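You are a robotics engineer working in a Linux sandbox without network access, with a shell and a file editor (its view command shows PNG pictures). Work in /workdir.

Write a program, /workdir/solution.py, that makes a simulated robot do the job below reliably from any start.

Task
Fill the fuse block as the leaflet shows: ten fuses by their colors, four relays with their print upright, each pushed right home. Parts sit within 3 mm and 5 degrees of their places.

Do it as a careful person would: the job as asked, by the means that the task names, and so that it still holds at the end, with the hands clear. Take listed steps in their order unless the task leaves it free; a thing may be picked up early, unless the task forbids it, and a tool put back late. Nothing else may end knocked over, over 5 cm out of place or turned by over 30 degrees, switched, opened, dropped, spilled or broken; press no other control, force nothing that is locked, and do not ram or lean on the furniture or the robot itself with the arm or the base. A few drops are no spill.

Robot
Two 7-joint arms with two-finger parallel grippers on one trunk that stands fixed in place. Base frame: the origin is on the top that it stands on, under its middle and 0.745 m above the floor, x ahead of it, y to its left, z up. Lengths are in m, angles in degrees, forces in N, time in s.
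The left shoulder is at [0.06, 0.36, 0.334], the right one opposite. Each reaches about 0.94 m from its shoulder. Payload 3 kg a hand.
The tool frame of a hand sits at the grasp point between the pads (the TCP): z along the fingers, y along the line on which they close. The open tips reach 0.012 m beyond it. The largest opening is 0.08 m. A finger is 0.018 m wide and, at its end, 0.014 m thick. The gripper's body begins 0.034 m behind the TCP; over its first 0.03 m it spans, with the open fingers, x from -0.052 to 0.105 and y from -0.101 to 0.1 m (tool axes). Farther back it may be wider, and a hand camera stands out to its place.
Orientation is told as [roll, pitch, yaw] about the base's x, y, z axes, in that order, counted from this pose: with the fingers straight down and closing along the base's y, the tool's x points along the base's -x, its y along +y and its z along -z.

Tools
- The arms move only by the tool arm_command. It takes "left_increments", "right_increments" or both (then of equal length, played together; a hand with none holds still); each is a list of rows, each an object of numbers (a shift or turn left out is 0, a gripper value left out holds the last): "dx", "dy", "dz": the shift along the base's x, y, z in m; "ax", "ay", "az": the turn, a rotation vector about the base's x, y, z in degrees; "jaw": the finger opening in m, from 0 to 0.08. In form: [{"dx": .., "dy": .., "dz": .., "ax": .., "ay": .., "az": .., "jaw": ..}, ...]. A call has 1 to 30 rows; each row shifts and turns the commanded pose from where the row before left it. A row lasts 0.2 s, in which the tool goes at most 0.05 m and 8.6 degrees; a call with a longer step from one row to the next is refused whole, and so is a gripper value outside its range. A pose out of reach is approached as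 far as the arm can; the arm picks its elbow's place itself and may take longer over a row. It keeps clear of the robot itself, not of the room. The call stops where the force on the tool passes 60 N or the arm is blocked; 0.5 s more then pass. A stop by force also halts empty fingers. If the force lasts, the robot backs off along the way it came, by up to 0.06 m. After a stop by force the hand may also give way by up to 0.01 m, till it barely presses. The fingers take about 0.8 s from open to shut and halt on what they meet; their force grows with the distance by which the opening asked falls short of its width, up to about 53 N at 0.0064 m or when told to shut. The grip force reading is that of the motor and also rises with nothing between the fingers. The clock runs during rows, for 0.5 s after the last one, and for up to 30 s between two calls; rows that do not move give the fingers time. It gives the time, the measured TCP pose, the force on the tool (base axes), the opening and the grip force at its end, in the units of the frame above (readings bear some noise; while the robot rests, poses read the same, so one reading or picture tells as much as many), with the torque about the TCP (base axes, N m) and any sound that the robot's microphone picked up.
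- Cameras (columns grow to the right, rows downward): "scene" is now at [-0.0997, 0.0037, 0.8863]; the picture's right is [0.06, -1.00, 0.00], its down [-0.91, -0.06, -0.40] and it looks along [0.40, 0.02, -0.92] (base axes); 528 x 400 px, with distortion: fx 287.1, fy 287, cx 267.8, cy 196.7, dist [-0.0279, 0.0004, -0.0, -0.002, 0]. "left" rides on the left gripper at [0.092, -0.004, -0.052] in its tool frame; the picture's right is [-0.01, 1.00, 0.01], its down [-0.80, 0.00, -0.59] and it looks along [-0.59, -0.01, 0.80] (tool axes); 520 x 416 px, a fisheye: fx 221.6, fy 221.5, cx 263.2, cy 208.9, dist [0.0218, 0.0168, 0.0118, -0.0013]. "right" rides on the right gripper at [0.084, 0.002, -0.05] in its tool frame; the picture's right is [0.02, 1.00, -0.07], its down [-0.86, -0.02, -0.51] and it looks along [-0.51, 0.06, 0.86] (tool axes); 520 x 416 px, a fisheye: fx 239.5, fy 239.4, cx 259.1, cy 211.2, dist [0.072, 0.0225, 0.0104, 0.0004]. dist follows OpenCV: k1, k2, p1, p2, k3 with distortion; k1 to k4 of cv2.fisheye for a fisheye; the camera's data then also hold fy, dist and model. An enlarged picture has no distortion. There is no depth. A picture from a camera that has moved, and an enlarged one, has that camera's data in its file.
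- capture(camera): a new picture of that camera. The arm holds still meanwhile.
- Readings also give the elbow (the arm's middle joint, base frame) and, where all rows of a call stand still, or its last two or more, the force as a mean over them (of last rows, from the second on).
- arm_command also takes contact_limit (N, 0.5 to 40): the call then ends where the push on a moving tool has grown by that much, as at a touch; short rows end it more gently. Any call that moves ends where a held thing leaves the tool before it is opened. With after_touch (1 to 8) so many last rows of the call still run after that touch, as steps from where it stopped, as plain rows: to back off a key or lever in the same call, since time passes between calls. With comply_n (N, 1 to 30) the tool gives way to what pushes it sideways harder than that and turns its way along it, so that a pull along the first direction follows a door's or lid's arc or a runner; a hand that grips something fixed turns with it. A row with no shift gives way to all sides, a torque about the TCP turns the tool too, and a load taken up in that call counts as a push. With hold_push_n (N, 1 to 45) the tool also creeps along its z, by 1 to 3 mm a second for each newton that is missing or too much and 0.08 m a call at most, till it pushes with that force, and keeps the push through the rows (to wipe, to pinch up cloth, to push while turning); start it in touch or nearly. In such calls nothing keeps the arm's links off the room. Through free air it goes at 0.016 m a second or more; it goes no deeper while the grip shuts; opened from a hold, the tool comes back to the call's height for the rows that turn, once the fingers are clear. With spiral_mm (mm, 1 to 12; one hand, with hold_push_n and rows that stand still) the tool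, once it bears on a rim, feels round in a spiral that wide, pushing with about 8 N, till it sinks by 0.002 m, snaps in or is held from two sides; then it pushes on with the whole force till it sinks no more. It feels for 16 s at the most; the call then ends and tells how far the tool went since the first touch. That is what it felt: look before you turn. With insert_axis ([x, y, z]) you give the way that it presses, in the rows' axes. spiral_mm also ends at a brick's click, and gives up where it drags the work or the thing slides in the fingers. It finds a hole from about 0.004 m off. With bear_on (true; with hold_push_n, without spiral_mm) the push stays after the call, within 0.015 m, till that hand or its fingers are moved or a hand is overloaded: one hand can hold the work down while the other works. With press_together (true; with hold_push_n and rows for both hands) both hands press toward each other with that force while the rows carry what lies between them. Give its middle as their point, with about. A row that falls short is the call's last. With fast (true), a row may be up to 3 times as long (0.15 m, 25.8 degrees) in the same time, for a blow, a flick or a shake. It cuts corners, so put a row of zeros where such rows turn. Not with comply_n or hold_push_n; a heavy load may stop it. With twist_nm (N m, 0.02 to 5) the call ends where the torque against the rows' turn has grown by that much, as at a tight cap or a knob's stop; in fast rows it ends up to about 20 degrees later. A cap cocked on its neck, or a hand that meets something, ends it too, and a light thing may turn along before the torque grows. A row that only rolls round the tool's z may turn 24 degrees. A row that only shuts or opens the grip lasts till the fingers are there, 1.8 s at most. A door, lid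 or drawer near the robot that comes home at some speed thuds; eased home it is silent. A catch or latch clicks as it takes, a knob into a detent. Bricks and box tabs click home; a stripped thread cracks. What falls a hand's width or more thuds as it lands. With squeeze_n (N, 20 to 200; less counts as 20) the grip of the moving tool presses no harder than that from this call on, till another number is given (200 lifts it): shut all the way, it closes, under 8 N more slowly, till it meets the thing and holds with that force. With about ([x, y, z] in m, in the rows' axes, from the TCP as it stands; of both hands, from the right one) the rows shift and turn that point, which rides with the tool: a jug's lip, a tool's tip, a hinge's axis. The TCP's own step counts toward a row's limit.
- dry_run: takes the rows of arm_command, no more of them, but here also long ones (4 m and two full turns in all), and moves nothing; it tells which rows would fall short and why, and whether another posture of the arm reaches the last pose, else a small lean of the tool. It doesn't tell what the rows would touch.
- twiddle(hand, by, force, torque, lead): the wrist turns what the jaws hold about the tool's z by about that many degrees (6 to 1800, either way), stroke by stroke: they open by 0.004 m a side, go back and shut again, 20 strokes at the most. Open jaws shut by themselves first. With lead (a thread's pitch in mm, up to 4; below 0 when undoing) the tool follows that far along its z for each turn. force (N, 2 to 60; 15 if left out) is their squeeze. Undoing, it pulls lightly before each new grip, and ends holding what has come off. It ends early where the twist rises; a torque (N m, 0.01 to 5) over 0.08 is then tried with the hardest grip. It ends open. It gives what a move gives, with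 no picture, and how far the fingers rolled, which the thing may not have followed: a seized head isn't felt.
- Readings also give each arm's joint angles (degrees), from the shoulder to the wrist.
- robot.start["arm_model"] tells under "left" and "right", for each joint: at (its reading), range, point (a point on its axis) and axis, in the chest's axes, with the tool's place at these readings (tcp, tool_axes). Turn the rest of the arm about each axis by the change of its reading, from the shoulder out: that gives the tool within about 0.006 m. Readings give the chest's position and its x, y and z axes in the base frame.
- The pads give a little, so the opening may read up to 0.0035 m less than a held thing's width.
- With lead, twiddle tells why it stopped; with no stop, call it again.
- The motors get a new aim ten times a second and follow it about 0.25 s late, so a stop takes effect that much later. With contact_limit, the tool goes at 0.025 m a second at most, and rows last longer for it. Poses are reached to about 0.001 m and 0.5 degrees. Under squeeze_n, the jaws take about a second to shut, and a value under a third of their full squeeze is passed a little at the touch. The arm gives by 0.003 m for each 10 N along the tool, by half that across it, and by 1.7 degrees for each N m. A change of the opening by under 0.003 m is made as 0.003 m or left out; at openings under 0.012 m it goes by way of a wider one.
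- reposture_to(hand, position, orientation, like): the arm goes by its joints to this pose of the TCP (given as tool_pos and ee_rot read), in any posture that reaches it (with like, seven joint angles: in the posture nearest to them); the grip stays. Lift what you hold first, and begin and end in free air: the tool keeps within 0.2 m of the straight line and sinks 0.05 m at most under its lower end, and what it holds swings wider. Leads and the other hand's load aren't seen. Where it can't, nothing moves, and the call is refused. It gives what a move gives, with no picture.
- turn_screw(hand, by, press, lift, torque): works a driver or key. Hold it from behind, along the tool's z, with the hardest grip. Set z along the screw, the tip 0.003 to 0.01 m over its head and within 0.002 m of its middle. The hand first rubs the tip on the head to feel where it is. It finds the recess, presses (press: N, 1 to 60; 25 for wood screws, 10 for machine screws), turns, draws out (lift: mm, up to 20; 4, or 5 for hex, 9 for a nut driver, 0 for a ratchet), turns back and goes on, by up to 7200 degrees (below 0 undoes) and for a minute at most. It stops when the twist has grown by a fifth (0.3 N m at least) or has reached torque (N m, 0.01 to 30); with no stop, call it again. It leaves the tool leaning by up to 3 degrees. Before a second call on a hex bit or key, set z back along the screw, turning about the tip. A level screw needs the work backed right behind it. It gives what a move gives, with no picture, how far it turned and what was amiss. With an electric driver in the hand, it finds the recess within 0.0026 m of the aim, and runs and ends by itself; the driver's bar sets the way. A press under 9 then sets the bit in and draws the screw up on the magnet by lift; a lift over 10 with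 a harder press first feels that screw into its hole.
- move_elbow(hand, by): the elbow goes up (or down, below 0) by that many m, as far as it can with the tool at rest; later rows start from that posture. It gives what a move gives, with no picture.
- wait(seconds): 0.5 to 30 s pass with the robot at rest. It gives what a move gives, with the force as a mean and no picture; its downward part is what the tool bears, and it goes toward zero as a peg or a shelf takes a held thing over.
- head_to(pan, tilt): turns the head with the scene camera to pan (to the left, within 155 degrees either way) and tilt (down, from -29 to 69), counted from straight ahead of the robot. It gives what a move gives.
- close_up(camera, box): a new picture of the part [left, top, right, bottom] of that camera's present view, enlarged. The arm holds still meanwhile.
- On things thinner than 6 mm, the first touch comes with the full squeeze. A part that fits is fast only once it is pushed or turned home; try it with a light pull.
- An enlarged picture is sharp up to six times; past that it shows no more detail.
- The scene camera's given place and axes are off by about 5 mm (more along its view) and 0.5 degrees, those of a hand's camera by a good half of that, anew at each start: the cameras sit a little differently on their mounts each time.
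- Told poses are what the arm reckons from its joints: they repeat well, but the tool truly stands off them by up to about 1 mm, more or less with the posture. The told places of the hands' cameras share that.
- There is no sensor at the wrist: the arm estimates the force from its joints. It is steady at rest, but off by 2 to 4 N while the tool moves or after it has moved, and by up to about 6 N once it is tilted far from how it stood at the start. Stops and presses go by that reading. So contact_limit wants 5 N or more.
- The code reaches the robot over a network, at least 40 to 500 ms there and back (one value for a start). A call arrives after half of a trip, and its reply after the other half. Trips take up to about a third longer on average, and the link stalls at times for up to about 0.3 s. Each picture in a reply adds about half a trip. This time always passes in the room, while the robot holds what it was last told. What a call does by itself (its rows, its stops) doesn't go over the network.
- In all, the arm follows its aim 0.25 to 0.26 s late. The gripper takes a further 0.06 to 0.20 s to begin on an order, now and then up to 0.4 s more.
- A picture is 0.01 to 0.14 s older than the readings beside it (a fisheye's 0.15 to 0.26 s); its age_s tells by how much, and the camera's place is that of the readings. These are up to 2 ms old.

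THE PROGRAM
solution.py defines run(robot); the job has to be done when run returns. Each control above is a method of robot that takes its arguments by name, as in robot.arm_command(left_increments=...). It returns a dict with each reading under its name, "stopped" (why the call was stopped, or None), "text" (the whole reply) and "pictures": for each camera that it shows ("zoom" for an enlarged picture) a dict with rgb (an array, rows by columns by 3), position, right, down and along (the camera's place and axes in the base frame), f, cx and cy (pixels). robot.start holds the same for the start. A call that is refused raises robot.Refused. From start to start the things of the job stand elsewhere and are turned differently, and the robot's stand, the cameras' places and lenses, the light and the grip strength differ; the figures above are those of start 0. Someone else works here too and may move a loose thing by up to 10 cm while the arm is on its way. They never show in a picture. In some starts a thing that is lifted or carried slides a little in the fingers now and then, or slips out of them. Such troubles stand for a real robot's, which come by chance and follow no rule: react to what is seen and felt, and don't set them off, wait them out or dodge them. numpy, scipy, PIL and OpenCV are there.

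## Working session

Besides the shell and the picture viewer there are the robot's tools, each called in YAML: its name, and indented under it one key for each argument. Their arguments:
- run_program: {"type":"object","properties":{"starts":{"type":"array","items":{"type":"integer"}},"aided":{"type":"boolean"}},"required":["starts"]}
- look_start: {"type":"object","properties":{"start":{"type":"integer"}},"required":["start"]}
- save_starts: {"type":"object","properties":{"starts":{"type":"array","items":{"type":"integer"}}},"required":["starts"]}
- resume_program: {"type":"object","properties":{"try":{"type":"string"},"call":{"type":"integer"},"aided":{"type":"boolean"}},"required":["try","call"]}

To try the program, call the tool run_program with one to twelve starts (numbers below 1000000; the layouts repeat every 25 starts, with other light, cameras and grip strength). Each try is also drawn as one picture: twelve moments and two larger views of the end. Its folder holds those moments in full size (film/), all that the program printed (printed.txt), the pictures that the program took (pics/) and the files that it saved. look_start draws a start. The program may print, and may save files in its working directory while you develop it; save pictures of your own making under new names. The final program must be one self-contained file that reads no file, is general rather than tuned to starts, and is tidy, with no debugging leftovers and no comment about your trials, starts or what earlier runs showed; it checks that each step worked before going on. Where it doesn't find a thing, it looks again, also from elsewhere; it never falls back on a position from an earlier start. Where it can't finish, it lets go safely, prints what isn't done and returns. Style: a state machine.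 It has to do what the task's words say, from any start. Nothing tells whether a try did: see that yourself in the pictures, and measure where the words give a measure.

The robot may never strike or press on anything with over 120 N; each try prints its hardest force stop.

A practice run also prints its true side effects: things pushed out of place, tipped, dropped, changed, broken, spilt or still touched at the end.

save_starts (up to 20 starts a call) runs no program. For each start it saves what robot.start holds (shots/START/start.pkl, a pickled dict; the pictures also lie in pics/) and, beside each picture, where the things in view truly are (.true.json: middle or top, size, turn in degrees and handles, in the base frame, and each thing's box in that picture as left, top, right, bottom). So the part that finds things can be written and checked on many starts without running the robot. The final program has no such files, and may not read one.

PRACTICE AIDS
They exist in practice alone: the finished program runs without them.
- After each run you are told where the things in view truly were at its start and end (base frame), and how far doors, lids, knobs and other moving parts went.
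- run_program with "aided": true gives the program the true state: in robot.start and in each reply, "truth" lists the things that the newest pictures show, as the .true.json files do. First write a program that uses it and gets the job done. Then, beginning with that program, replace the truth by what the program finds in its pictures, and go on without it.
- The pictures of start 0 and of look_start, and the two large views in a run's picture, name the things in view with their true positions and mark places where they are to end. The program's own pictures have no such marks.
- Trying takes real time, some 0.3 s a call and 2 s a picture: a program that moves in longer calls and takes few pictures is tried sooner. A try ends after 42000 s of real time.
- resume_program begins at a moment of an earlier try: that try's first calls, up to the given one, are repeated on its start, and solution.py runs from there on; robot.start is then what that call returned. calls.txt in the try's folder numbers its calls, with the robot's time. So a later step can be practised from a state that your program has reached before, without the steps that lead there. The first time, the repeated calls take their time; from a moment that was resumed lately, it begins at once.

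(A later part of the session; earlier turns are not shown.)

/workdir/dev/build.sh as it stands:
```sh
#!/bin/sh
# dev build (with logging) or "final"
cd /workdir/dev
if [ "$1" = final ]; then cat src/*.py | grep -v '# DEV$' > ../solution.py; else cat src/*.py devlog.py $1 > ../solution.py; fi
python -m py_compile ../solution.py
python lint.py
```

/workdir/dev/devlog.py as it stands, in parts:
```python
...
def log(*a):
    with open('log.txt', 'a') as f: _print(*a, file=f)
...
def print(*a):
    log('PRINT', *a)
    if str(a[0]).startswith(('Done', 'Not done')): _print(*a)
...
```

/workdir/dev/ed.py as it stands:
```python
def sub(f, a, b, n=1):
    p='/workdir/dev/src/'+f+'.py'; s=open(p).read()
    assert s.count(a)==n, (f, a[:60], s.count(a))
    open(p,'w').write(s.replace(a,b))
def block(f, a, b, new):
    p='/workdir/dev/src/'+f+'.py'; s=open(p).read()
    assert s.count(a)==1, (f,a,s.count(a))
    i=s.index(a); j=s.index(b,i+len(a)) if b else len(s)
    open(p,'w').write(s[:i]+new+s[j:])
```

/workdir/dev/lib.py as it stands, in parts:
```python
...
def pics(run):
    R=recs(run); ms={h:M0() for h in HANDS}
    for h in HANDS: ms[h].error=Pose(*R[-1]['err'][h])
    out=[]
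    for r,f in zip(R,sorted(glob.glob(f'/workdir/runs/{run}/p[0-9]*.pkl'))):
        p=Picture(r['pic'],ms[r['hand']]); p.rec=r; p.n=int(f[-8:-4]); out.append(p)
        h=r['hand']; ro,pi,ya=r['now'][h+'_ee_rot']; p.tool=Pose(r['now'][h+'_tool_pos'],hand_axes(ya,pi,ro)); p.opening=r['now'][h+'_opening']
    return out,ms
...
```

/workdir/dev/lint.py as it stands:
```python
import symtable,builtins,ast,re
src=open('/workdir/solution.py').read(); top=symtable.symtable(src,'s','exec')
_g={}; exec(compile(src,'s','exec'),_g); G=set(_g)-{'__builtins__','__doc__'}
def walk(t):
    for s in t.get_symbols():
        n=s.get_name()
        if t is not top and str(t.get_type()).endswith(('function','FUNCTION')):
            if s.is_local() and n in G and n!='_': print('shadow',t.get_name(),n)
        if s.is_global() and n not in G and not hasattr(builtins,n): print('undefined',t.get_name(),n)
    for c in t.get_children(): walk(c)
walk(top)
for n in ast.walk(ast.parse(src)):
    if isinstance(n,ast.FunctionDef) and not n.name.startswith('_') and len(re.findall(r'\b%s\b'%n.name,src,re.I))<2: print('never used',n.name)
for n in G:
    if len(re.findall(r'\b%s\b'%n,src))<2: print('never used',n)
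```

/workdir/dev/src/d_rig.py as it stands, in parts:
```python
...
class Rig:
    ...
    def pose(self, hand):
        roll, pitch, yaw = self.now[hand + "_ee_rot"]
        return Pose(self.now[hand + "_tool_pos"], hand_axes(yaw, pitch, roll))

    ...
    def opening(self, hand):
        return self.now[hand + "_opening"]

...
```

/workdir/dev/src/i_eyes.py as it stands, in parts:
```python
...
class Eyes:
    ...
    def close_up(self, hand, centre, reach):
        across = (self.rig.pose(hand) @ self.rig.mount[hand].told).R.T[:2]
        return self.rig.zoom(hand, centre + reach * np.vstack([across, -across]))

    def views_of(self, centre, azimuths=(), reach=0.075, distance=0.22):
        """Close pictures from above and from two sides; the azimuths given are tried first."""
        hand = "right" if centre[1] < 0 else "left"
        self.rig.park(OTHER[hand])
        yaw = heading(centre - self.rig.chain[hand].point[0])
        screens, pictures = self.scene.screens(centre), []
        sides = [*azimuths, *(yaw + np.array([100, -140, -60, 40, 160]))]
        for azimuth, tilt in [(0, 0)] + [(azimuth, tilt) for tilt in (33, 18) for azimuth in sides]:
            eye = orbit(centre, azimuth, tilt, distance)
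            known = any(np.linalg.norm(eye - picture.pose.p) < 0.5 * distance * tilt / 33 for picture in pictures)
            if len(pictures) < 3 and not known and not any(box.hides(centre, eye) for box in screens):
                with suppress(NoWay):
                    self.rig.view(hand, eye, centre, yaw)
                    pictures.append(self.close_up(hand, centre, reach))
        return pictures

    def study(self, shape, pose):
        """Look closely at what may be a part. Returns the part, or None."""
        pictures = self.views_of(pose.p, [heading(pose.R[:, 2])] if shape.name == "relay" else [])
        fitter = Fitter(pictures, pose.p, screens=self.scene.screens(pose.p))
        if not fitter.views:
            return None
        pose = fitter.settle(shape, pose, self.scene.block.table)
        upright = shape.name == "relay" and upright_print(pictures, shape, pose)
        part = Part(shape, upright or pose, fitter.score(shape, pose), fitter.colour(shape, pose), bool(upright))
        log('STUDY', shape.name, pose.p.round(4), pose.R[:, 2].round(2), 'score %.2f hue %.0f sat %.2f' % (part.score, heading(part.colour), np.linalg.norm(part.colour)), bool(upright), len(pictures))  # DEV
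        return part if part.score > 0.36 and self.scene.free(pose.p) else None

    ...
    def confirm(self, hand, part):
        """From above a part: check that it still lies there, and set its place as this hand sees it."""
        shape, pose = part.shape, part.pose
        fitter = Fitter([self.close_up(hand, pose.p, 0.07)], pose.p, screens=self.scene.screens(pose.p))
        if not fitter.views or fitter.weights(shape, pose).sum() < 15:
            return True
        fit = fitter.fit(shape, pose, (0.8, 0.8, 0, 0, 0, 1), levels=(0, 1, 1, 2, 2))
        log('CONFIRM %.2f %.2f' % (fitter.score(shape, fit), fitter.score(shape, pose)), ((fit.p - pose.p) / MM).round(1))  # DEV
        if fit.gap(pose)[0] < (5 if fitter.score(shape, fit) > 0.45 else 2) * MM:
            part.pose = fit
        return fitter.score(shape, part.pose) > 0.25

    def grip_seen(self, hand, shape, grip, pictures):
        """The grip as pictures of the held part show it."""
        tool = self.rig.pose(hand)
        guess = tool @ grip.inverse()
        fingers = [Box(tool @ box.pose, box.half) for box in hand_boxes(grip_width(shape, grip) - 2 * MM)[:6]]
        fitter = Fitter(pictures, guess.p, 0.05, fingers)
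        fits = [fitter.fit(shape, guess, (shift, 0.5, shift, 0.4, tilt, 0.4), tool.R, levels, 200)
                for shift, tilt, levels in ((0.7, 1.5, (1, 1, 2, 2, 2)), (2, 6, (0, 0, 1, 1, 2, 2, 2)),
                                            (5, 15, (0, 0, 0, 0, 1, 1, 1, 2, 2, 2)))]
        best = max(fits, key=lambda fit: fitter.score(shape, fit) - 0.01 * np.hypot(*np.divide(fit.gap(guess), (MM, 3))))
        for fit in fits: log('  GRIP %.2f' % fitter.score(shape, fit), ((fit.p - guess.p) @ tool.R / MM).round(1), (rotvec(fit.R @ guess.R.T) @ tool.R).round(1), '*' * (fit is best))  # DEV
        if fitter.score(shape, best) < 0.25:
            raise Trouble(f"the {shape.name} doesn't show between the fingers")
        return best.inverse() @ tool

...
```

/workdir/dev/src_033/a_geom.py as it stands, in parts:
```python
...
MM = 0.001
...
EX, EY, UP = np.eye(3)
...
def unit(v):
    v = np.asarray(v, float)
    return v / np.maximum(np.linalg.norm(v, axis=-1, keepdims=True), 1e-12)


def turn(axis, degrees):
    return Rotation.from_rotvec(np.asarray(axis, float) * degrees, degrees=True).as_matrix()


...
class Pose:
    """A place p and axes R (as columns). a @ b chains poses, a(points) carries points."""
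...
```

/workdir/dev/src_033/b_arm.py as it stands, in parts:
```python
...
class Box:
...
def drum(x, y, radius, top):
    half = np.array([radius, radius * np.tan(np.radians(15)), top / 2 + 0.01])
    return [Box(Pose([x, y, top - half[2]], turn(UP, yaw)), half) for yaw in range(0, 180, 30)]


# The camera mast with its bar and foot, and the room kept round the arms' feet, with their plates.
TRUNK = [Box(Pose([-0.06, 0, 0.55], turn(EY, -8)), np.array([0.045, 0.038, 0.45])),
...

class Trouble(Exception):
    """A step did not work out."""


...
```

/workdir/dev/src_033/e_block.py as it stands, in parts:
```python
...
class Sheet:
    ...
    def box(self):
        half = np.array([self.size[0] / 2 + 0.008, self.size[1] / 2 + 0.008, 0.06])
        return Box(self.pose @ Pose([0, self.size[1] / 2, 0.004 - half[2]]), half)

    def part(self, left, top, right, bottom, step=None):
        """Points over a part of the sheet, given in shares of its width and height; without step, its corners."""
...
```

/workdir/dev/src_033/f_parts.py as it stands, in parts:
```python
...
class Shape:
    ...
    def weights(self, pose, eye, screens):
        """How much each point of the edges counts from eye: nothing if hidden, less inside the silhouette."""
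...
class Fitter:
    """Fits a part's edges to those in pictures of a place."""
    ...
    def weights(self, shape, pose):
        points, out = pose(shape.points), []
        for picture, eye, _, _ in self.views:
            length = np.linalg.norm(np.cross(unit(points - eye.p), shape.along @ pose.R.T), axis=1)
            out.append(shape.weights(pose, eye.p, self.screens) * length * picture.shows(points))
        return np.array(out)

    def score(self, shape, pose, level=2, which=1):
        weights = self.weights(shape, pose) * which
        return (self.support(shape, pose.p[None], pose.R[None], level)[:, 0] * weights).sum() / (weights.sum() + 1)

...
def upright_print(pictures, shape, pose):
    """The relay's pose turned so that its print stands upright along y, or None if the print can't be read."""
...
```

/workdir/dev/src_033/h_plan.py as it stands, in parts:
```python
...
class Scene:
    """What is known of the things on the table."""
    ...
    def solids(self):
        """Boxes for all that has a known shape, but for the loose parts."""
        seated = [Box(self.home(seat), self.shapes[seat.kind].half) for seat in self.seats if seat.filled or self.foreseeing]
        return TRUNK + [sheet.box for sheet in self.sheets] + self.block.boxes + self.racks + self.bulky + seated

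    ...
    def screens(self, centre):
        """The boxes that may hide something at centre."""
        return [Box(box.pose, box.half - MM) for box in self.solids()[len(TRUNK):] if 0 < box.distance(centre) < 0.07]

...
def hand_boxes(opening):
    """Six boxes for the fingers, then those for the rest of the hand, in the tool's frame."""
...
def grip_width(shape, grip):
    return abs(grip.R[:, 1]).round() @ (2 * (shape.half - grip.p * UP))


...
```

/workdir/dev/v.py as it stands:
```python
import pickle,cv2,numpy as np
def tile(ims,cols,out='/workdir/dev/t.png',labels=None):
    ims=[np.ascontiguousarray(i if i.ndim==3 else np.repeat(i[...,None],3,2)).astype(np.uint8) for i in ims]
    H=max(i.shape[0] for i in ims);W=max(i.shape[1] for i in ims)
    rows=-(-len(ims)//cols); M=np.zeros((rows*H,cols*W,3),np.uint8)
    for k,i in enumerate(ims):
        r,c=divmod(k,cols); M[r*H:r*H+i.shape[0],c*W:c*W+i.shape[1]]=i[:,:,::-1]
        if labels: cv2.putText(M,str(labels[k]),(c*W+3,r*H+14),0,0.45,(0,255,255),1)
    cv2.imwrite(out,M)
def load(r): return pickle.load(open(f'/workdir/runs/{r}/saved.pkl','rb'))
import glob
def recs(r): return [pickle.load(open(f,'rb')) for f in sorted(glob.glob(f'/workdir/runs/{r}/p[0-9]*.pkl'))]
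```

```bash
cd /workdir && sed -n 60,190p dev/src/f_parts.py; grep -n -B9 -A0 "STUDY fuse \[ 0.0608" runs/034_start206/log.txt | cut -c1-170;  grep -n -B2 "CONFIRM 0.05\|CONFIRM 0.15\|CONFIRM 0.79 0.14" runs/034_start206/log.txt | cut -c1-170; cat dev/pv.py
```

```text
def edge_field(image):
    """Edges as vectors of twice their normal's angle, of length about 1 on any clear edge."""
    logs = np.log(blur(image, 0.8) + 12)
    light = logs.mean(-1, keepdims=True)
    logs = light + 2 * blur(logs - light, 0.7)
    gx, gy = (cv2.Sobel(logs, cv2.CV_32F, dx, 1 - dx, scale=1 / 8) for dx in (1, 0))
    xx, yy, xy = (np.einsum("ijc,ijc->ij", a, b) for a, b in ((gx, gx), (gy, gy), (gx, gy)))
    power = xx + yy
    floor = 6 * np.percentile(power[::3, ::3], 40) + 0.012 ** 2
    return np.dstack([xx - yy, 2 * xy]) / (cv2.dilate(power, np.ones((3, 3))) + floor)[..., None]


class Fitter:
    """Fits a part's edges to those in pictures of a place."""
    BLURS = (1.6 * MM, 0.8 * MM, 0.35 * MM)

    def __init__(self, pictures, centre, reach=0.045, screens=()):
        self.screens, self.views = screens, []
        self.random = np.random.default_rng(0)
        for picture in pictures:
            if not picture.shows(centre, 12):
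                continue
            pose = picture.pose
            uv = picture.pixels(centre + reach * np.vstack([pose.R.T, -pose.R.T]))
            low = np.maximum(uv.min(0), 0).astype(int)
            high = uv.max(0).astype(int)
            edges = edge_field(picture.rgb[low[1]:high[1], low[0]:high[0]])
            sigmas = np.array(self.BLURS) * np.ptp(uv, axis=0).mean() / (2 * reach)
            self.views.append((picture, pose, low, [blur(edges, s) * np.hypot(1, s / 1.4) for s in sigmas]))

    def support(self, shape, p, R, level):
        """For poses (p, R): how well each point of the edges lies on an edge, by view, pose and point."""
        points = shape.points @ R.transpose(0, 2, 1) + p[:, None]
        ahead = points + MM * shape.along @ R.transpose(0, 2, 1)
        out = []
        for picture, pose, low, fields in self.views:
            uv = picture.pixels(points, pose)
            dx, dy = np.moveaxis(picture.pixels(ahead, pose) - uv, -1, 0)
            edge = sample(fields[level], uv - low)
            out.append((edge[..., 0] * (dy * dy - dx * dx) - edge[..., 1] * 2 * dx * dy) / (dx * dx + dy * dy + 1e-9))
        return np.clip(out, -0.2, 1.2)

    def weights(self, shape, pose):
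        points, out = pose(shape.points), []
        for picture, eye, _, _ in self.views:
            length = np.linalg.norm(np.cross(unit(points - eye.p), shape.along @ pose.R.T), axis=1)
            out.append(shape.weights(pose, eye.p, self.screens) * length * picture.shows(points))
        return np.array(out)

    def score(self, shape, pose, level=2, which=1):
        weights = self.weights(shape, pose) * which
        return (self.support(shape, pose.p[None], pose.R[None], level)[:, 0] * weights).sum() / (weights.sum() + 1)

    def fit(self, shape, pose, spread, axes=np.eye(3), levels=(0, 0, 0, 1, 1, 2, 2), count=120, which=1):
        """Search round pose by spread (three shifts in mm, three turns in degrees, along axes) for the best fit."""
        mean, scatter = np.zeros(6), np.diag(np.array(spread, float))
        best = pose
        for level in levels:
            tries = mean + self.random.normal(size=(count, len(scatter))) @ scatter
            tries[0] = mean
            p, R = pose.p + tries[:, :3] * MM @ axes.T, turn(tries[:, 3:] @ axes.T, 1) @ pose.R
            scores = np.einsum("vnk,vk->n", self.support(shape, p, R, level), self.weights(shape, best) * which)
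            elite = tries[np.argsort(-scores)[:count // 8]]
            scatter = (elite - (mean + elite.mean(0)) / 2) * 1.1 / np.sqrt(len(elite))
            mean = np.average(elite, 0, np.arange(len(elite), 0, -1))
            best = Pose(pose.p + axes @ mean[:3] * MM, turn(axes @ mean[3:], 1) @ pose.R)
        return best

    def settle(self, shape, pose, table):
        """Fit a part that rests about at pose: level unless it clearly leans, its pins on the side where they show."""
        def merit(fit):
            sunk = table - fit(shape.points)[:, 2].min()
            return (self.score(shape, fit) - 0.2) * self.weights(shape, fit).sum() * (1 if sunk < 5 * MM else 0.5)

        def best_way(body, spread):
            ways = [max((body @ Pose(R=R) for R in turns), key=merit) for turns in shape.lookalikes]
            return max((self.fit(shape, way, spread, levels=(1, 1, 2, 2), count=64) for way in ways), key=merit)

        level = self.fit(shape, levelled(pose), (1.2, 1.2, 1.5, 0, 0, 4), count=80, which=shape.on_body)
        level = best_way(level, (0.7, 0.7, 0.7, 0, 0, 1))
        afloat = level(shape.points)[:, 2].min() - table
        if abs(afloat) < 12 * MM:
            lying = self.fit(shape, level.shifted(-afloat * UP), (1.5, 1.5, 0.3, 0, 0, 2), count=80, which=shape.on_body)
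            level = max(level, best_way(lying, (0.7, 0.7, 0.7, 0, 0, 1)), key=merit)
        tips = [pose] + [Pose(level.p + 2 * MM * UP, turn(axis, 14) @ level.R) for axis in np.vstack([level.R.T, -level.R.T])
                         if abs(axis[2]) < 0.5]
        leaning = max((self.fit(shape, tip, (1.2, 1.2, 1.5, 7, 7, 3), which=shape.on_body) for tip in tips),
                      key=lambda fit: self.score(shape, fit, which=shape.on_body))
        if leaning.gap(levelled(leaning))[1] > 4:
            leaning = self.fit(shape, best_way(leaning, (0.7, 0.7, 0.7, 2, 2, 1)), (0.4, 0.4, 0.5, 2, 2, 1), levels=(1, 2, 2, 2))
            if leaning.gap(levelled(leaning))[1] > 4 and merit(leaning) > 1.15 * merit(level):
                return leaning
        return level

    def colour(self, shape, pose):
        """The colour of the part's upper face, mainly from the views without glare."""
        axis = abs(pose.R[2]).argmax()
        face = np.insert(grid(*[np.linspace(-0.8, 0.8, 7)] * 2), axis, np.sign(pose.R[2, axis]), 1) * shape.half
        colours, weights = [], []
        for picture, *_ in self.views:
            rgb = np.median(picture.sample(pose(face)[None])[0], 0)
            colours.append(chroma(rgb / picture.mount.white))
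            weights.append(0.05 if rgb.max() > 252 else 1.0)
        return np.average(colours, 0, weights)


def find_tops(pictures, low, high, height, halves):
    """Level rectangles at a height, between the corners low and high: (score, x, y, yaw) for each likely one."""
    step = 1.25 * MM
    rim = int(np.hypot(*halves) / step) + 2
    xs, ys = np.arange(low[0] - rim * step, high[0] + rim * step, step), np.arange(low[1] - rim * step, high[1] + rim * step, step)
    total, views = np.zeros((len(ys), len(xs), 2), np.float32), np.zeros((len(ys), len(xs), 1), np.float32)
    points = plane(Pose([0, 0, height]), xs, ys)
    for picture in pictures:
        rows, cols = np.nonzero(picture.shows(points[::8, ::8]))
        if len(rows) > 9:
            part = np.s_[max(8 * rows.min() - 8, 0):8 * rows.max() + 8, max(8 * cols.min() - 8, 0):8 * cols.max() + 8]
            seen = picture.shows(points[part], 4)[..., None]
            total[part] += edge_field(sample(blur(picture.rgb, 0.6), picture.pixels(points[part]))) * seen
            views[part] += seen
    edges = total / (views + 0.3)
    size = np.array(views.shape[:2]) - 2 * rim
    yaws = np.linspace(0, 180, int(2 * max(halves) / step) + 2, endpoint=False)
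    scores = np.empty((len(yaws), *size), np.float32)
    for index, yaw in enumerate(yaws):
        across = edges @ turn(UP, 2 * yaw)[:2, 0].astype(np.float32)
        sides = np.zeros((4, *size), np.float32)
        for side, (axis, sign) in zip(sides, itertools.product((0, 1), (-1, 1))):
            for share in np.linspace(-0.75, 0.75, 6):
1206-   #913 1523.3 repos l [0.2426, 0.2259, 0.274] [39.3, 8.3, -32.3] 0.0453 [-1.6, 2.0, -2.3] [30, -49, 32, 168, -11, 76, 18] dq 1 
1207-   #914 1525.5 repos l [0.1417, 0.1441, 0.3159] [31.1, -7.9, -64.1] 0.0453 [-2.7, 1.1, -1.3] [81, -61, 12, 170, -21, 77, 30] dq 2 
1208-   #915 1527.8 repos l [0.0146, 0.1163, 0.2444] [11.1, 3.8, -87.0] 0.0453 [-1.2, 1.2, 0.0] [134, -52, -30, 170, -33, 71, 43] dq 0 
1209-   #916 close_up left [209, 153, 306, 250] wall 1666 cpu 298
1210-   #917 1531.4 repos l [0.0536, 0.1382, 0.3866] [-4.2, -20.1, -77.9] 0.0453 [-2.1, 1.8, -0.2] [97, -86, -3, 171, -5, 74, 18] dq 3 
1211-   #918 1533.3 repos l [-0.0732, 0.1358, 0.5774] [46.9, -31.9, -88.7] 0.0453 [-3.2, 1.0, -1.0] [93, -56, 35, 131, -25, 98, 35] dq 40 
1212-   #919 1536.5 repos l [-0.1411, -0.1079, 0.2763] [71.8, 23.7, -83.4] 0.0453 [-3.6, 1.2, -1.4] [6, -83, 93, 95, 11, 103, -16] dq 10 
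1213-   #920 1537.9 repos l [-0.0269, -0.0771, 0.1462] [36.7, 53.2, -73.3] 0.0453 [-3.2, 1.3, -3.4] [-18, -72, 108, 97, 29, 114, -24] dq 1 
1214-   #921 close_up left [202, 147, 314, 259] wall 1675 cpu 300
1215:STUDY fuse [ 0.0608  0.0492 -0.0051] [-1.   -0.06  0.  ] score 0.50 hue 130 sat 0.33 False 3
1197-   #905 1492.3 arm_c r [0.0658, 0.0517, 0.132] [-0.2, 54.9, 28.4] 0.0 [-0.2, 0.7, -0.6] [16, 36, 57, 130, 9, 68, 43]  
1198-   #906 close_up right [189, 230, 320, 354] wall 1626 cpu 280
1199:CONFIRM 0.05 -0.00 [-0.8 -4.3  0. ]
--
1428-   #1096 1892.1 arm_c r [0.067, 0.0498, 0.1314] [0.1, 55.0, 7.5] 0.0 [1.2, 1.9, -2.2] [71, 14, 0, 137, 51, 70, 25]  
1429-   #1097 close_up right [188, 230, 320, 354] wall 2041 cpu 426
1430:CONFIRM 0.15 0.02 [3.6 2.7 0. ]
--
1671-   #1299 2288.2 arm_c r [0.0665, 0.0964, 0.1269] [0.4, 50.9, -1.8] 0.0796 [-2.1, 3.6, -0.3] [49, 17, 24, 136, 52, 56, 34]  
1672-   #1300 close_up right [146, 224, 275, 351] wall 2402 cpu 539
1673:CONFIRM 0.79 0.14 [-2.2  2.1  0. ]
"""pv.py run n n n ...: tile the logged pictures at or after these call numbers"""
from v import *
import sys
r=sys.argv[1]; fs=sorted(glob.glob(f'/workdir/runs/{r}/p[0-9]*.pkl')); ims=[]; lab=[]
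for n in sys.argv[2:]:
    f=next(f for f in fs if int(f[-8:-4])>=int(n)); im=pickle.load(open(f,'rb'))['pic']['rgb']; ims.append(cv2.resize(im,None,fx=400/im.shape[1],fy=400/im.shape[1],interpolation=cv2.INTER_AREA)); lab.append(f[-8:-4])
tile(ims,min(len(ims),3),labels=lab)
```

```bash
cd /workdir/dev && python pv.py 034_start206 906 1097 1300 910 916 921
```

```text
(no output)
```

View /workdir/dev/t.png

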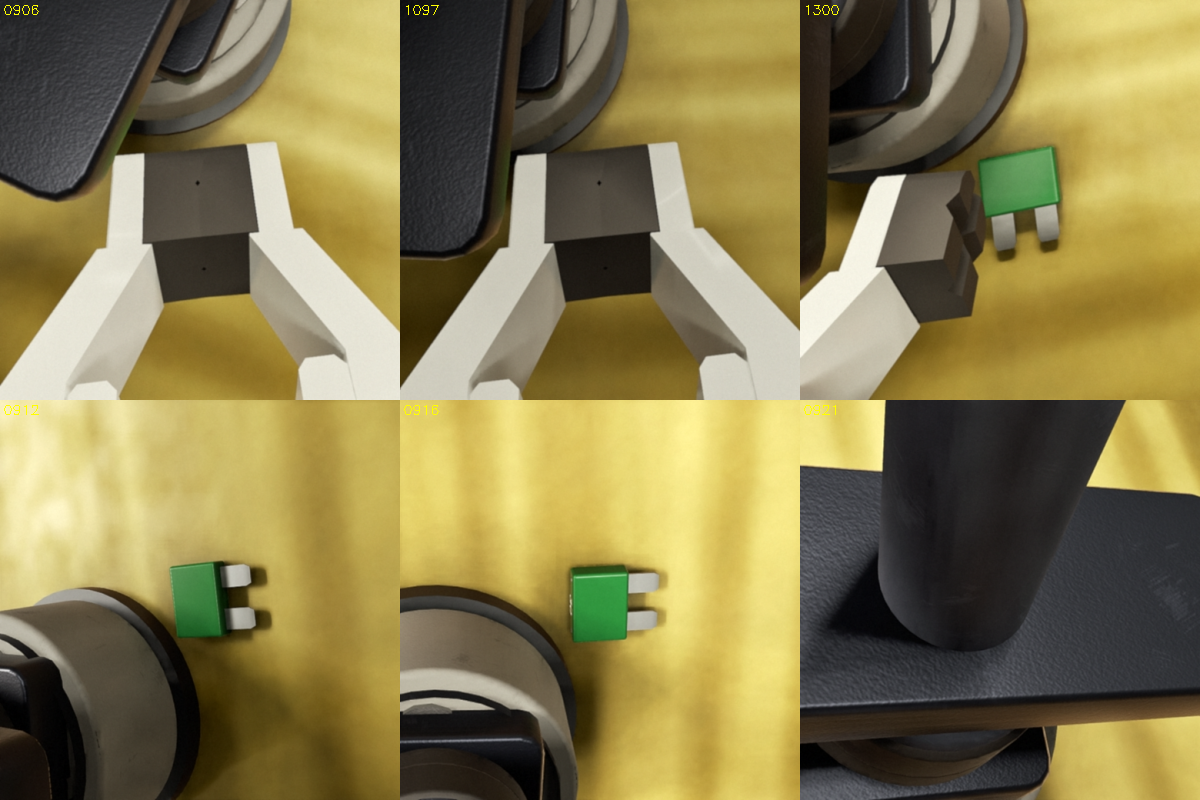

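```bash
cd /workdir/dev && cat > e4.py <<'EOF'
from ed import *
sub('i_eyes','''        shape, pose = part.shape, part.pose
        fitter = Fitter([self.close_up(hand, pose.p, 0.07)], pose.p, screens=self.scene.screens(pose.p))
''','''        shape, pose = part.shape, part.pose
        screens = self.scene.screens(pose.p) + self.fingers(hand, self.rig.opening(hand))
        fitter = Fitter([self.close_up(hand, pose.p, 0.07)], pose.p, screens=screens)
''')
sub('i_eyes','''        fingers = [Box(tool @ box.pose, box.half) for box in hand_boxes(grip_width(shape, grip) - 2 * MM)[:6]]
        fitter = Fitter(pictures, guess.p, 0.05, fingers)
''','''        fitter = Fitter(pictures, guess.p, 0.05, self.fingers(hand, grip_width(shape, grip) - 2 * MM))
''')
sub('i_eyes','''    def views_of(self''','''    def fingers(self, hand, opening):
        return [Box(self.rig.pose(hand) @ box.pose, box.half) for box in hand_boxes(opening)[:6]]

    def views_of(self''')
sub('i_eyes','''        """From above a part: check that it still lies there, and set its place as this hand sees it."""''','''        """From above a part, unless it is hidden: check that it still lies there, and set its place as this hand sees it."""''')
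sub('h_plan','''for box in self.solids()[len(TRUNK):] if''','''for box in MAST + self.solids()[len(TRUNK):] if''')
block('b_arm','# The camera mast with its bar','class Trouble','''# The camera mast with its bar; then also its foot, and the room kept round the arms' feet, with their plates.
MAST = [Box(Pose([-0.06, 0, 0.55], turn(EY, -8)), np.array([0.045, 0.038, 0.45])),
        Box(Pose([-0.02, 0, 0.05]), np.array([0.086, 0.023, 0.06]))]
TRUNK = [*MAST, *drum(0, 0, 0.052, 0.075),
         *(box for y in (0.36, -0.36) for box in drum(0.06, y, 0.1, 0.09) + drum(0.06, y, 0.086, 0.2)),
         *(Box(Pose([0.03, y, -0.02]), np.array([0.125, 0.092, 0.02])) for y in (0.36, -0.36))]


''')
EOF
python e4.py; sed -n 1,58p src/f_parts.py; grep -n "def load_scene\|def unplain\|def _un" *.py
```

```text
# ---------------------------------------------------------------- the parts

def levelled(pose):
    """The pose with its most upright axis set plumb."""
    axis = pose.R[:, abs(pose.R[2]).argmax()]
    return Pose(pose.p, Rotation.align_vectors(UP, axis * np.sign(axis[2]))[0].as_matrix() @ pose.R)


class Shape:
    """A kind of part. Its frame: origin amid the body, z away from the pins, axes as the block's when seated."""

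    def __init__(self, name, half, bevel, pins, pin_length, scale):
        self.name, self.bevel = name, bevel * MM
        self.half = np.array(half) * MM * scale
        self.pin_length = pin_length * MM * scale
        self.pin_half = abs(np.array(pins)).max((0, 1)) * MM * scale + 0.4 * MM
        lines = []
        for axis, signs in itertools.product(range(3), grid((-1, 1), (-1, 1))):
            lines.append([np.insert(signs, axis, end) * (self.half - self.bevel) for end in (-1, 1)])
        root, tip = -self.half[2], -self.half[2] - self.pin_length
        for a, b in np.array(pins) * MM * scale:
            lines += [[[*end, root], [*end, tip + 1.5 * MM]] for end in (a, b)]
            lines.append([[*(a + share * (b - a)), tip + self.bevel] for share in (0.2, 0.8)])
        marks = []
        for index, (a, b) in enumerate(np.array(lines)):
            count = max(2, round(np.linalg.norm(b - a) / (3.5 * MM)))
            marks += [(a + (b - a) * (i + 0.7) / (count + 0.4), unit(b - a), index) for i in range(count)]
        self.points, self.along, self.line = (np.array(column) for column in zip(*marks))
        self.on_body = self.line < 12
        # The turns that leave the body looking about the same, grouped by the side on which they leave the pins.
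        turns = [R for R in Rotation.create_group("O").as_matrix().round() + 0.0 if abs(abs(R) @ self.half - self.half).max() < 2 * MM]
        self.lookalikes = [[R for R in turns if (R[:, 2] == side).all()] for side in np.unique([R[:, 2] for R in turns], axis=0)]

    def boxes(self, pose):
        """The room that the body and the pins take up."""
        pins = Box(pose.backed(self.half[2] + self.pin_length / 2), np.r_[self.pin_half, self.pin_length / 2])
        return [Box(pose, self.half), pins]

    def lowest(self, pose):
        return min(box.corners()[:, 2].min() for box in self.boxes(pose))

    def weights(self, pose, eye, screens):
        """How much each point of the edges counts from eye: nothing if hidden, less inside the silhouette."""
        seen = ~Box(pose, self.half - 1.2 * self.bevel).hides(pose(self.points), eye)
        for box in screens:
            seen &= ~box.hides(pose(self.points), eye)
        facing = (abs(self.points) > self.half - 1.1 * self.bevel) & ((pose.inverse()(eye) - self.points) * self.points > 0)
        return seen * np.where(self.on_body, np.array([0, 1, 0.4, 0.4])[facing.sum(1)], 0.6)


def fuse_shape(scale):
    return Shape("fuse", (4.45, 14.6, 10.8), 0.4, [[(0, y - 4), (0, y + 4)] for y in (-8.2, 8.2)], 12.7, scale)


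def relay_shape(scale):
    pins = [[(x, y - 3.15), (x, y + 3.15)] for x, y in ((-8.4, 0), (8.4, 0), (0, -6.4))] + [[(-3.15, 8.6), (3.15, 8.6)]]
```

```bash
cd /workdir/dev && cat > e5.py <<'EOF'
from ed import *
sub('h_plan','''for box in MAST + self.solids()[len(TRUNK):] if''','''for box in self.solids()[len(TRUNK):] if''')
sub('i_eyes','screens, pictures = self.scene.screens(centre), []','screens, pictures = self.scene.screens(centre) + MAST, []')
EOF
python e5.py; cat > tconf.py <<'EOF'
from lib import *
import re
def unplain(o,shapes=None):
    if isinstance(o,tuple) and o[0]=='Shape': return o[1]
    if isinstance(o,tuple) and isinstance(o[1],dict):
        c=globals()[o[0]]; x=c.__new__(c); x.__dict__.update({k:unplain(v) for k,v in o[1].items()}); return x
    if isinstance(o,list): return [unplain(x) for x in o]
    return o
def scene_at(r,n):
    f=[f for f in sorted(glob.glob(f'/workdir/runs/{r}/s[0-9]*.pkl')) if int(f[-8:-4])<=n][-1]
    sc=unplain(pickle.load(open(f,'rb'))['scene']); sc.shapes=Scene(sc.block,sc.sheets).shapes
    for p in sc.parts: p.shape=sc.shapes[p.shape]
    return sc
if __name__=='__main__':
  for d in sorted(sum((glob.glob(f'/workdir/runs/{a}*') for a in sys.argv[1:]),[])):
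    r=d.split('/')[-1]; P={p.n:p for p in pics(r)[0]}; ok=0
    for l in open(d+'/log.txt'):
        m=re.match(r'\s+#(\d+)',l)
        if m: n=int(m[1])
        if l.startswith('PLAN'): pos=np.array(re.findall(r'\[(.*?)\]',l)[0].split(),float); job=re.search(r'(fit|move|pinch|wipe)',l)[1]
        if l.startswith('CONFIRM'):
            sc=scene_at(r,n); part=min(sc.parts,key=lambda p:np.linalg.norm(p.pose.p-pos)); p=P[n]; out=[]
            for extra in ([],[Box(p.tool@b.pose,b.half) for b in hand_boxes(p.opening)[:6]]):
                f=Fitter([p],part.pose.p,screens=sc.screens(part.pose.p)+extra); w=f.weights(part.shape,part.pose).sum()
                fit=f.fit(part.shape,part.pose,(0.8,0.8,0,0,0,1),levels=(0,1,1,2,2)); out.append((w,f.score(part.shape,fit),fit))
            gap=out[0][2].gap(out[1][2])[0]/MM
            if gap>0.4 or min(o[1] for o in out)<0.4 or out[1][0]<22: print(r,n,job,part.shape.name,'w %.0f->%.0f score %.2f->%.2f shift %.1f->%.1f'%(out[0][0],out[1][0],out[0][1],out[1][1],*[o[2].gap(part.pose)[0]/MM for o in out]))
            else: ok+=1
    print(r,'same',ok)
EOF
python tconf.py 032 033 034
```

```text
032_start110 same 22
032_start114 same 20
032_start116 same 23
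032_start120 same 30
032_start123 same 20
032_start124 same 22
033_start111 470 wipe relay w 46->10 score 0.19->0.42 shift 1.2->0.7
033_start111 same 24
033_start115 168 wipe fuse w 18->18 score 0.66->0.66 shift 0.4->0.4
033_start115 248 move fuse w 20->20 score 0.75->0.75 shift 1.0->1.0
033_start115 same 20
033_start118 956 fit fuse w 19->19 score 0.77->0.77 shift 0.9->0.9
033_start118 same 21
033_start119 same 23
033_start127 same 28
033_start147 same 28
034_start200 same 25
034_start206 906 wipe fuse w 38->0 score 0.05->0.00 shift 4.4->0.3
034_start206 1097 wipe fuse w 38->0 score 0.15->0.00 shift 4.5->0.3
034_start206 same 26
034_start209 same 21
034_start211 305 wipe relay w 46->28 score 0.31->0.46 shift 1.0->1.0
034_start211 same 21
034_start212 same 21
034_start217 same 23
```

```bash
cd /workdir && grep -E "^(==|PLAN|STUDY|CONFIRM|TROUBLE)" runs/034_start217/log.txt | awk '/^== CHOOSE/{n++} n>=2 && n<=3' | cut -c1-150; dev/build.sh | grep -v "undefined top"
```

```text
== CHOOSE fuse 7 from the left
PLAN relay 1 from the left  fit left 0.6 [ 0.364 -0.293  0.013] [0. 0. 0.]
== PICK relay 1 from the left
CONFIRM 0.55 0.45 [ 0.6 -0.3  0. ]
STUDY relay [ 0.361  -0.2961 -0.0035] [ 0.28 -0.22  0.94] score 0.18 hue 27 sat 0.31 False 3
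== SURVEY relay 1 from the left
STUDY fuse [0.5142 0.155  0.0033] [0.92 0.4  0.  ] score 0.66 hue 17 sat 0.76 False 3
STUDY fuse [0.2956 0.0908 0.0262] [0. 0. 1.] score 0.78 hue 49 sat 0.61 False 3
STUDY fuse [0.4956 0.04   0.0028] [-0.22  0.98  0.  ] score 0.58 hue -140 sat 0.64 False 3
STUDY fuse [0.2251 0.0144 0.0031] [ 0.21 -0.98  0.  ] score 0.66 hue -140 sat 0.60 False 3
STUDY relay [ 0.2646 -0.2745  0.0122] [-0.96  0.3   0.  ] score 0.55 hue 24 sat 0.41 True 3
STUDY relay [ 0.3363 -0.285   0.0128] [ 0.82 -0.58  0.  ] score 0.51 hue 63 sat 0.02 False 3
STUDY relay [ 0.3465 -0.4131  0.0281] [ 0.  0. -1.] score 0.55 hue -137 sat 0.53 False 3
== CHOOSE relay 1 from the left
PLAN relay 1 from the left  fit left 1.1 [ 0.336 -0.285  0.013] [0. 0. 0.]
== PICK relay 1 from the left
CONFIRM 0.56 0.42 [ 0.7 -0.5  0. ]
== HAND_OVER relay 1 from the left
== INSERT relay 1 from the left
== LAY relay 1 from the left
STUDY relay [0.3201 0.2196 0.0222] [0. 0. 1.] score 0.59 hue 41 sat 0.02 True 3
```

```bash
cd /workdir && grep -E "^(==|PLAN|STUDY|CONFIRM|TROUBLE|  GRIP.*\*)" runs/034_start217/log.txt | awk '/^== CHOOSE/{n++} n>=5 && n<=6' | cut -c1-150; grep -n -B6 "STUDY relay \[ 0.3465" runs/034_start217/log.txt | cut -c1-80; grep -E "^(==|PLAN|STUDY|CONFIRM|TROUBLE|  GRIP.*\*)" runs/034_start200/log.txt | awk '/^== CHOOSE/{n++} n>=8 && n<=9' | cut -c1-150; sed -n 195,220p dev/src/f_parts.py
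```

```text
== CHOOSE relay 1 from the left
PLAN relay 2 from the left  fit right 3.1 [ 0.346 -0.413  0.028] [0. 0. 0.]
== PICK relay 2 from the left
CONFIRM 0.61 0.56 [0.4 0.  0. ]
  GRIP 0.56 [ 0.6  0.9 -2. ] [0.2 1.4 0.5] *
== HAND_OVER relay 2 from the left
  GRIP 0.43 [-0.7 -1.4  0.4] [ 0.3 -0.9 -0.2] *
== INSERT relay 2 from the left
== LAY relay 2 from the left
STUDY relay [0.3862 0.2353 0.0117] [ 0.  0. -1.] score 0.69 hue -136 sat 0.44 False 3
== CHOOSE relay 2 from the left
PLAN relay 2 from the left  fit right 0.5 [0.386 0.235 0.012] [0. 0. 0.]
== PICK relay 2 from the left
CONFIRM 0.73 0.51 [ 0.3 -0.9  0. ]
  GRIP 0.71 [-0.5  1.1  0. ] [0.1 0.6 0.3] *
== HAND_OVER relay 2 from the left
  GRIP 0.58 [-0.2 -0.5 -0.2] [ 0.5 -1.2 -0.1] *
== INSERT relay 2 from the left
  GRIP 0.71 [-1.1  0.2  0.7] [-0.4 -0.7  0.7] *
== PRESS relay 2 from the left
333-   #266 413.3 repos r [0.3837, -0.4253, 0.155] [-2.3, 36.1, -9.9] 0.0 [0.1, 
334-   #267 close_up right [182, 130, 332, 280] wall 523 cpu 104
335-   #268 414.6 repos r [0.3844, -0.4176, 0.1208] [-8.5, 35.3, -13.4] 0.0 [-1.
336-   #269 close_up right [170, 116, 346, 293] wall 525 cpu 105
337-   #270 416.7 repos r [0.3202, -0.459, 0.1496] [15.7, 7.3, 1.7] 0.0 [1.7, 1.
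338-   #271 close_up right [182, 129, 334, 280] wall 527 cpu 105
339:STUDY relay [ 0.3465 -0.4131  0.0281] [ 0.  0. -1.] score 0.55 hue -137 sat 
== CHOOSE relay 3 from the left
PLAN relay 4 from the left  fit right 0.6 [ 0.468 -0.246  0.01 ] [0. 0. 0.]
== PICK relay 4 from the left
CONFIRM 0.63 0.60 [-0.1  0.2  0. ]
  GRIP 0.78 [-2.5  0.2  1.8] [-0.   2.6  0.4] *
== HAND_OVER relay 4 from the left
  GRIP 0.60 [ 2.7 -0.4 -1.7] [ 0.4 -2.9 -0.3] *
== INSERT relay 4 from the left
== LAY relay 4 from the left
STUDY relay [ 0.1602 -0.0511  0.0195] [0. 0. 1.] score 0.71 hue 72 sat 0.00 True 3
== CHOOSE relay 4 from the left
PLAN relay 4 from the left  fit left 0.4 [ 0.16  -0.051  0.02 ] [0. 0. 0.]
== PICK relay 4 from the left
CONFIRM 0.67 0.46 [ 0.5 -0.7  0. ]
  GRIP 0.68 [-0.1 -0.6 -0.9] [-0.2  0.7  0.4] *
== INSERT relay 4 from the left
  GRIP 0.62 [-0.5  0.5  0.5] [-0.3  0.5 -0.5] *
== PRESS relay 4 from the left
    best = scores.max(0)
    rows, cols = np.nonzero((best >= cv2.dilate(best, np.ones((9, 9)))) & (best > 0.25))
    return [(best[r, c], xs[c + rim], ys[r + rim], yaws[scores[:, r, c].argmax()]) for r, c in zip(rows, cols)]


def upright_print(pictures, shape, pose):
    """The relay's pose turned so that its print stands upright along y, or None if the print can't be read."""
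    lines = []
    for words in ("12V", "30A"):
        ink = cv2.putText(np.zeros((160, 320), np.uint8), words, (20, 130), cv2.FONT_HERSHEY_SIMPLEX, 4, 255, 12)
        x, y, w, h = cv2.boundingRect(ink)
        lines.append(np.pad(cv2.resize(ink[y:y + h, x:x + w], (33, 14), interpolation=cv2.INTER_AREA), 3))
    template, across = blur(np.vstack(lines), 0.8), span(0.8, 0.025) * shape.half[0]
    turns = [pose @ Pose(R=turn(UP, 90 * quarter)) for quarter in range(4)]
    scores = np.zeros(4)
    for picture, (index, guess), sign in itertools.product(pictures, enumerate(turns), (1, -1)):
        if unit(picture.pose.p - guess([0, 0, shape.half[2]])) @ guess.R[:, 2] > 0.25:
            face = picture.sample(plane(guess.backed(-shape.half[2]), across, -across)).mean(-1)
            scores[index] = max(scores[index], best_match(sign * blur(face, 0.6), template)[0])
    second, best = np.sort(scores)[-2:]
    return turns[scores.argmax()] if best > 0.52 and best > second + 0.15 else None
```

```bash
cd /workdir/dev && grep -n -B22 "STUDY relay \[0.3862" ../runs/034_start217/log.txt | cut -c1-150 | grep -E "close_up|arm_c"; n=$(grep -B8 "STUDY relay \[0.3862" ../runs/034_start217/log.txt | grep close_up | sed 's/ *#\([0-9]*\).*/\1/' | tail -2); m=$(grep -B5 "GRIP 0.43 \[-0.7 -1.4" ../runs/034_start217/log.txt | grep close_up | sed 's/ *#\([0-9]*\).*/\1/'); python pv.py 034_start217 267 271 $m $n
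```

```text
496-   #386 600.3 arm_c r [0.351, 0.1021, 0.2402] [-169.3, -87.9, -100.4] 0.0452 [1.3, -1.8, -0.7] [45, 9, -2, 146, 131, 75, -162]  
497-   #387 601.7 arm_c r [0.3516, 0.0124, 0.2372] [-169.1, -87.9, -100.6] 0.0452 [1.7, -0.6, -0.1] [39, 3, -7, 156, 120, 81, -162]  
505-   #393 618.7 arm_c l [0.3802, 0.2303, 0.1239] [-0.2, 0.2, -120.0] 0.0261 [0.2, -0.7, -1.7] [16, -7, 6, 166, 1, 21, -99]  
506-   #394 619.9 arm_c l [0.3797, 0.2302, 0.0694] [-0.2, 0.2, -119.9] 0.0261 [1.1, -1.4, -0.3] [15, 5, 5, 164, -4, 10, -94]  
507-   #395 622.3 arm_c l [0.3802, 0.2303, 0.0355] [-0.2, 0.2, -120.0] 0.0261 [1.0, -1.4, -0.1] [18, 13, 1, 163, -8, 3, -91]  
508-   #396 623.5 arm_c l [0.3802, 0.2303, 0.0353] [-0.2, 0.2, -120.0] 0.0371 [1.1, -1.3, 0.0] [18, 13, 1, 163, -8, 3, -91]  
509-   #397 625.1 arm_c l [0.3797, 0.2306, 0.0854] [-0.2, 0.2, -119.9] 0.0371 [-0.1, -1.7, -1.4] [13, 1, 7, 165, -1, 13, -96]  
510-   #398 626.5 arm_c l [0.3798, 0.2306, 0.0853] [0.0, -0.2, -120.0] 0.0 [-0.1, -1.6, -1.4] [13, 1, 8, 165, 0, 13, -97]  
511-   #399 627.7 arm_c l [0.3796, 0.2303, 0.1245] [0.0, -0.1, -120.0] 0.0 [0.7, -0.6, -1.5] [14, -7, 8, 166, 3, 21, -100]  
513-   #401 close_up left [188, 144, 341, 297] wall 768 cpu 124
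515-   #403 close_up left [179, 136, 351, 307] wall 770 cpu 125
517-   #405 close_up left [188, 145, 341, 298] wall 772 cpu 125
```

View /workdir/dev/t.png

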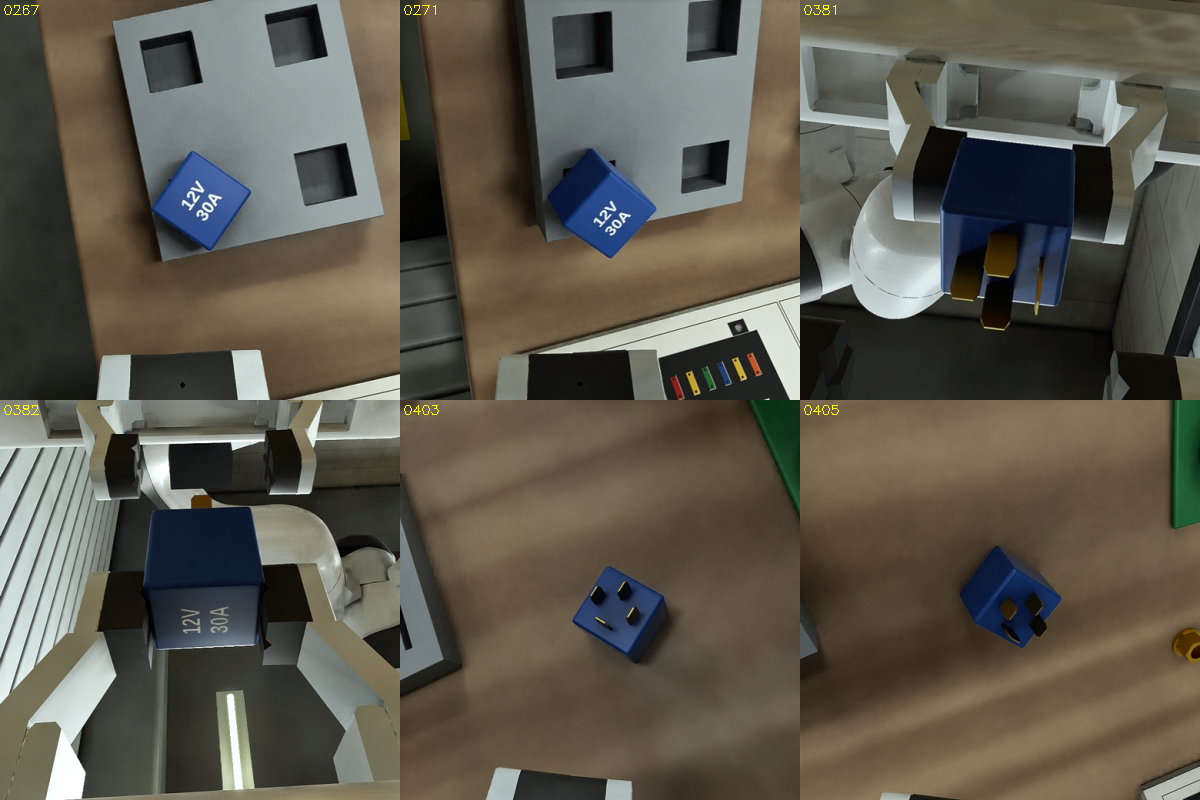

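```bash
cd /workdir/dev && grep -n 'Shape("relay"' src/f_parts.py; cat > tprint.py <<'EOF'
from tconf import *
from collections import Counter
C=Counter()
for d in sorted(sum((glob.glob(f'/workdir/runs/{a}*') for a in sys.argv[1:]),[])):
    r=d.split('/')[-1]; P={p.n:p for p in pics(r)[0]}; ns=[]
    for l in open(d+'/log.txt'):
        m=re.match(r'\s+#(\d+) close_up',l)
        if m: ns.append(int(m[1]))
        if l.startswith('STUDY relay') and float(l.split('score ')[1].split()[0])>0.36:
            pos,z=[np.array(x.split(),float) for x in re.findall(r'\[(.*?)\]',l)]; ps=[P[n] for n in ns[-int(l.split()[-1]):]]
            try: sc=scene_at(r,ns[-1])
            except IndexError: sc=scene_at(r,9999); sc.seats=[]
            sh=sc.shapes['relay']; f=Fitter(ps,pos,screens=sc.screens(pos)); R0=Rotation.align_vectors(unit(z),UP)[0].as_matrix()
            pose=max((Pose(pos,R0@turn(UP,a)) for a in range(0,360,2)),key=lambda q:f.score(sh,q,1)); pose=f.fit(sh,pose,(.3,.3,.3,1,1,1),levels=(1,2,2))
            hits=[tuple(t[0][:,2].astype(int).tolist()) for t in sh.lookalikes if upright_print(ps,sh,pose@Pose(R=t[0]))]
            C[tuple(hits)]+=1
            if hits not in ([(0,0,1)],): print(r,ns[-1],l.strip()[12:],hits,flush=True)
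print(C)
EOF
python tprint.py 031 032 033 034 | cut -c1-150 | grep -v "\[\]$"
```

```text
59:    return Shape("relay", (14, 14, 12.75), 0.2, pins, 11.5, scale)
034_start206 1290 [ 0.3406 -0.1245  0.0447] [ 0.15 -0.05 -0.99] score 0.37 hue -167 sat 0.01 False 3 [(0, 0, -1)]
034_start217 271 [ 0.3465 -0.4131  0.0281] [ 0.  0. -1.] score 0.55 hue -137 sat 0.53 False 3 [(0, 0, -1)]
Counter({((0, 0, 1),): 187, (): 59, ((0, 0, -1),): 2})
```

```bash
cd /workdir/dev && cat > e6.py <<'EOF'
from ed import *
sub('i_eyes','''        upright = shape.name == "relay" and upright_print(pictures, shape, pose)
''','''        # With its pins out of sight, only its print tells which way up a relay is.
        upright = shape.name == "relay" and (upright_print(pictures, shape, pose)
                                             or upright_print(pictures, shape, pose @ Pose(R=turn(EX, 180))))
''')
EOF
python e6.py; ./build.sh | grep -v "undefined top"
```

```text
(no output)
```

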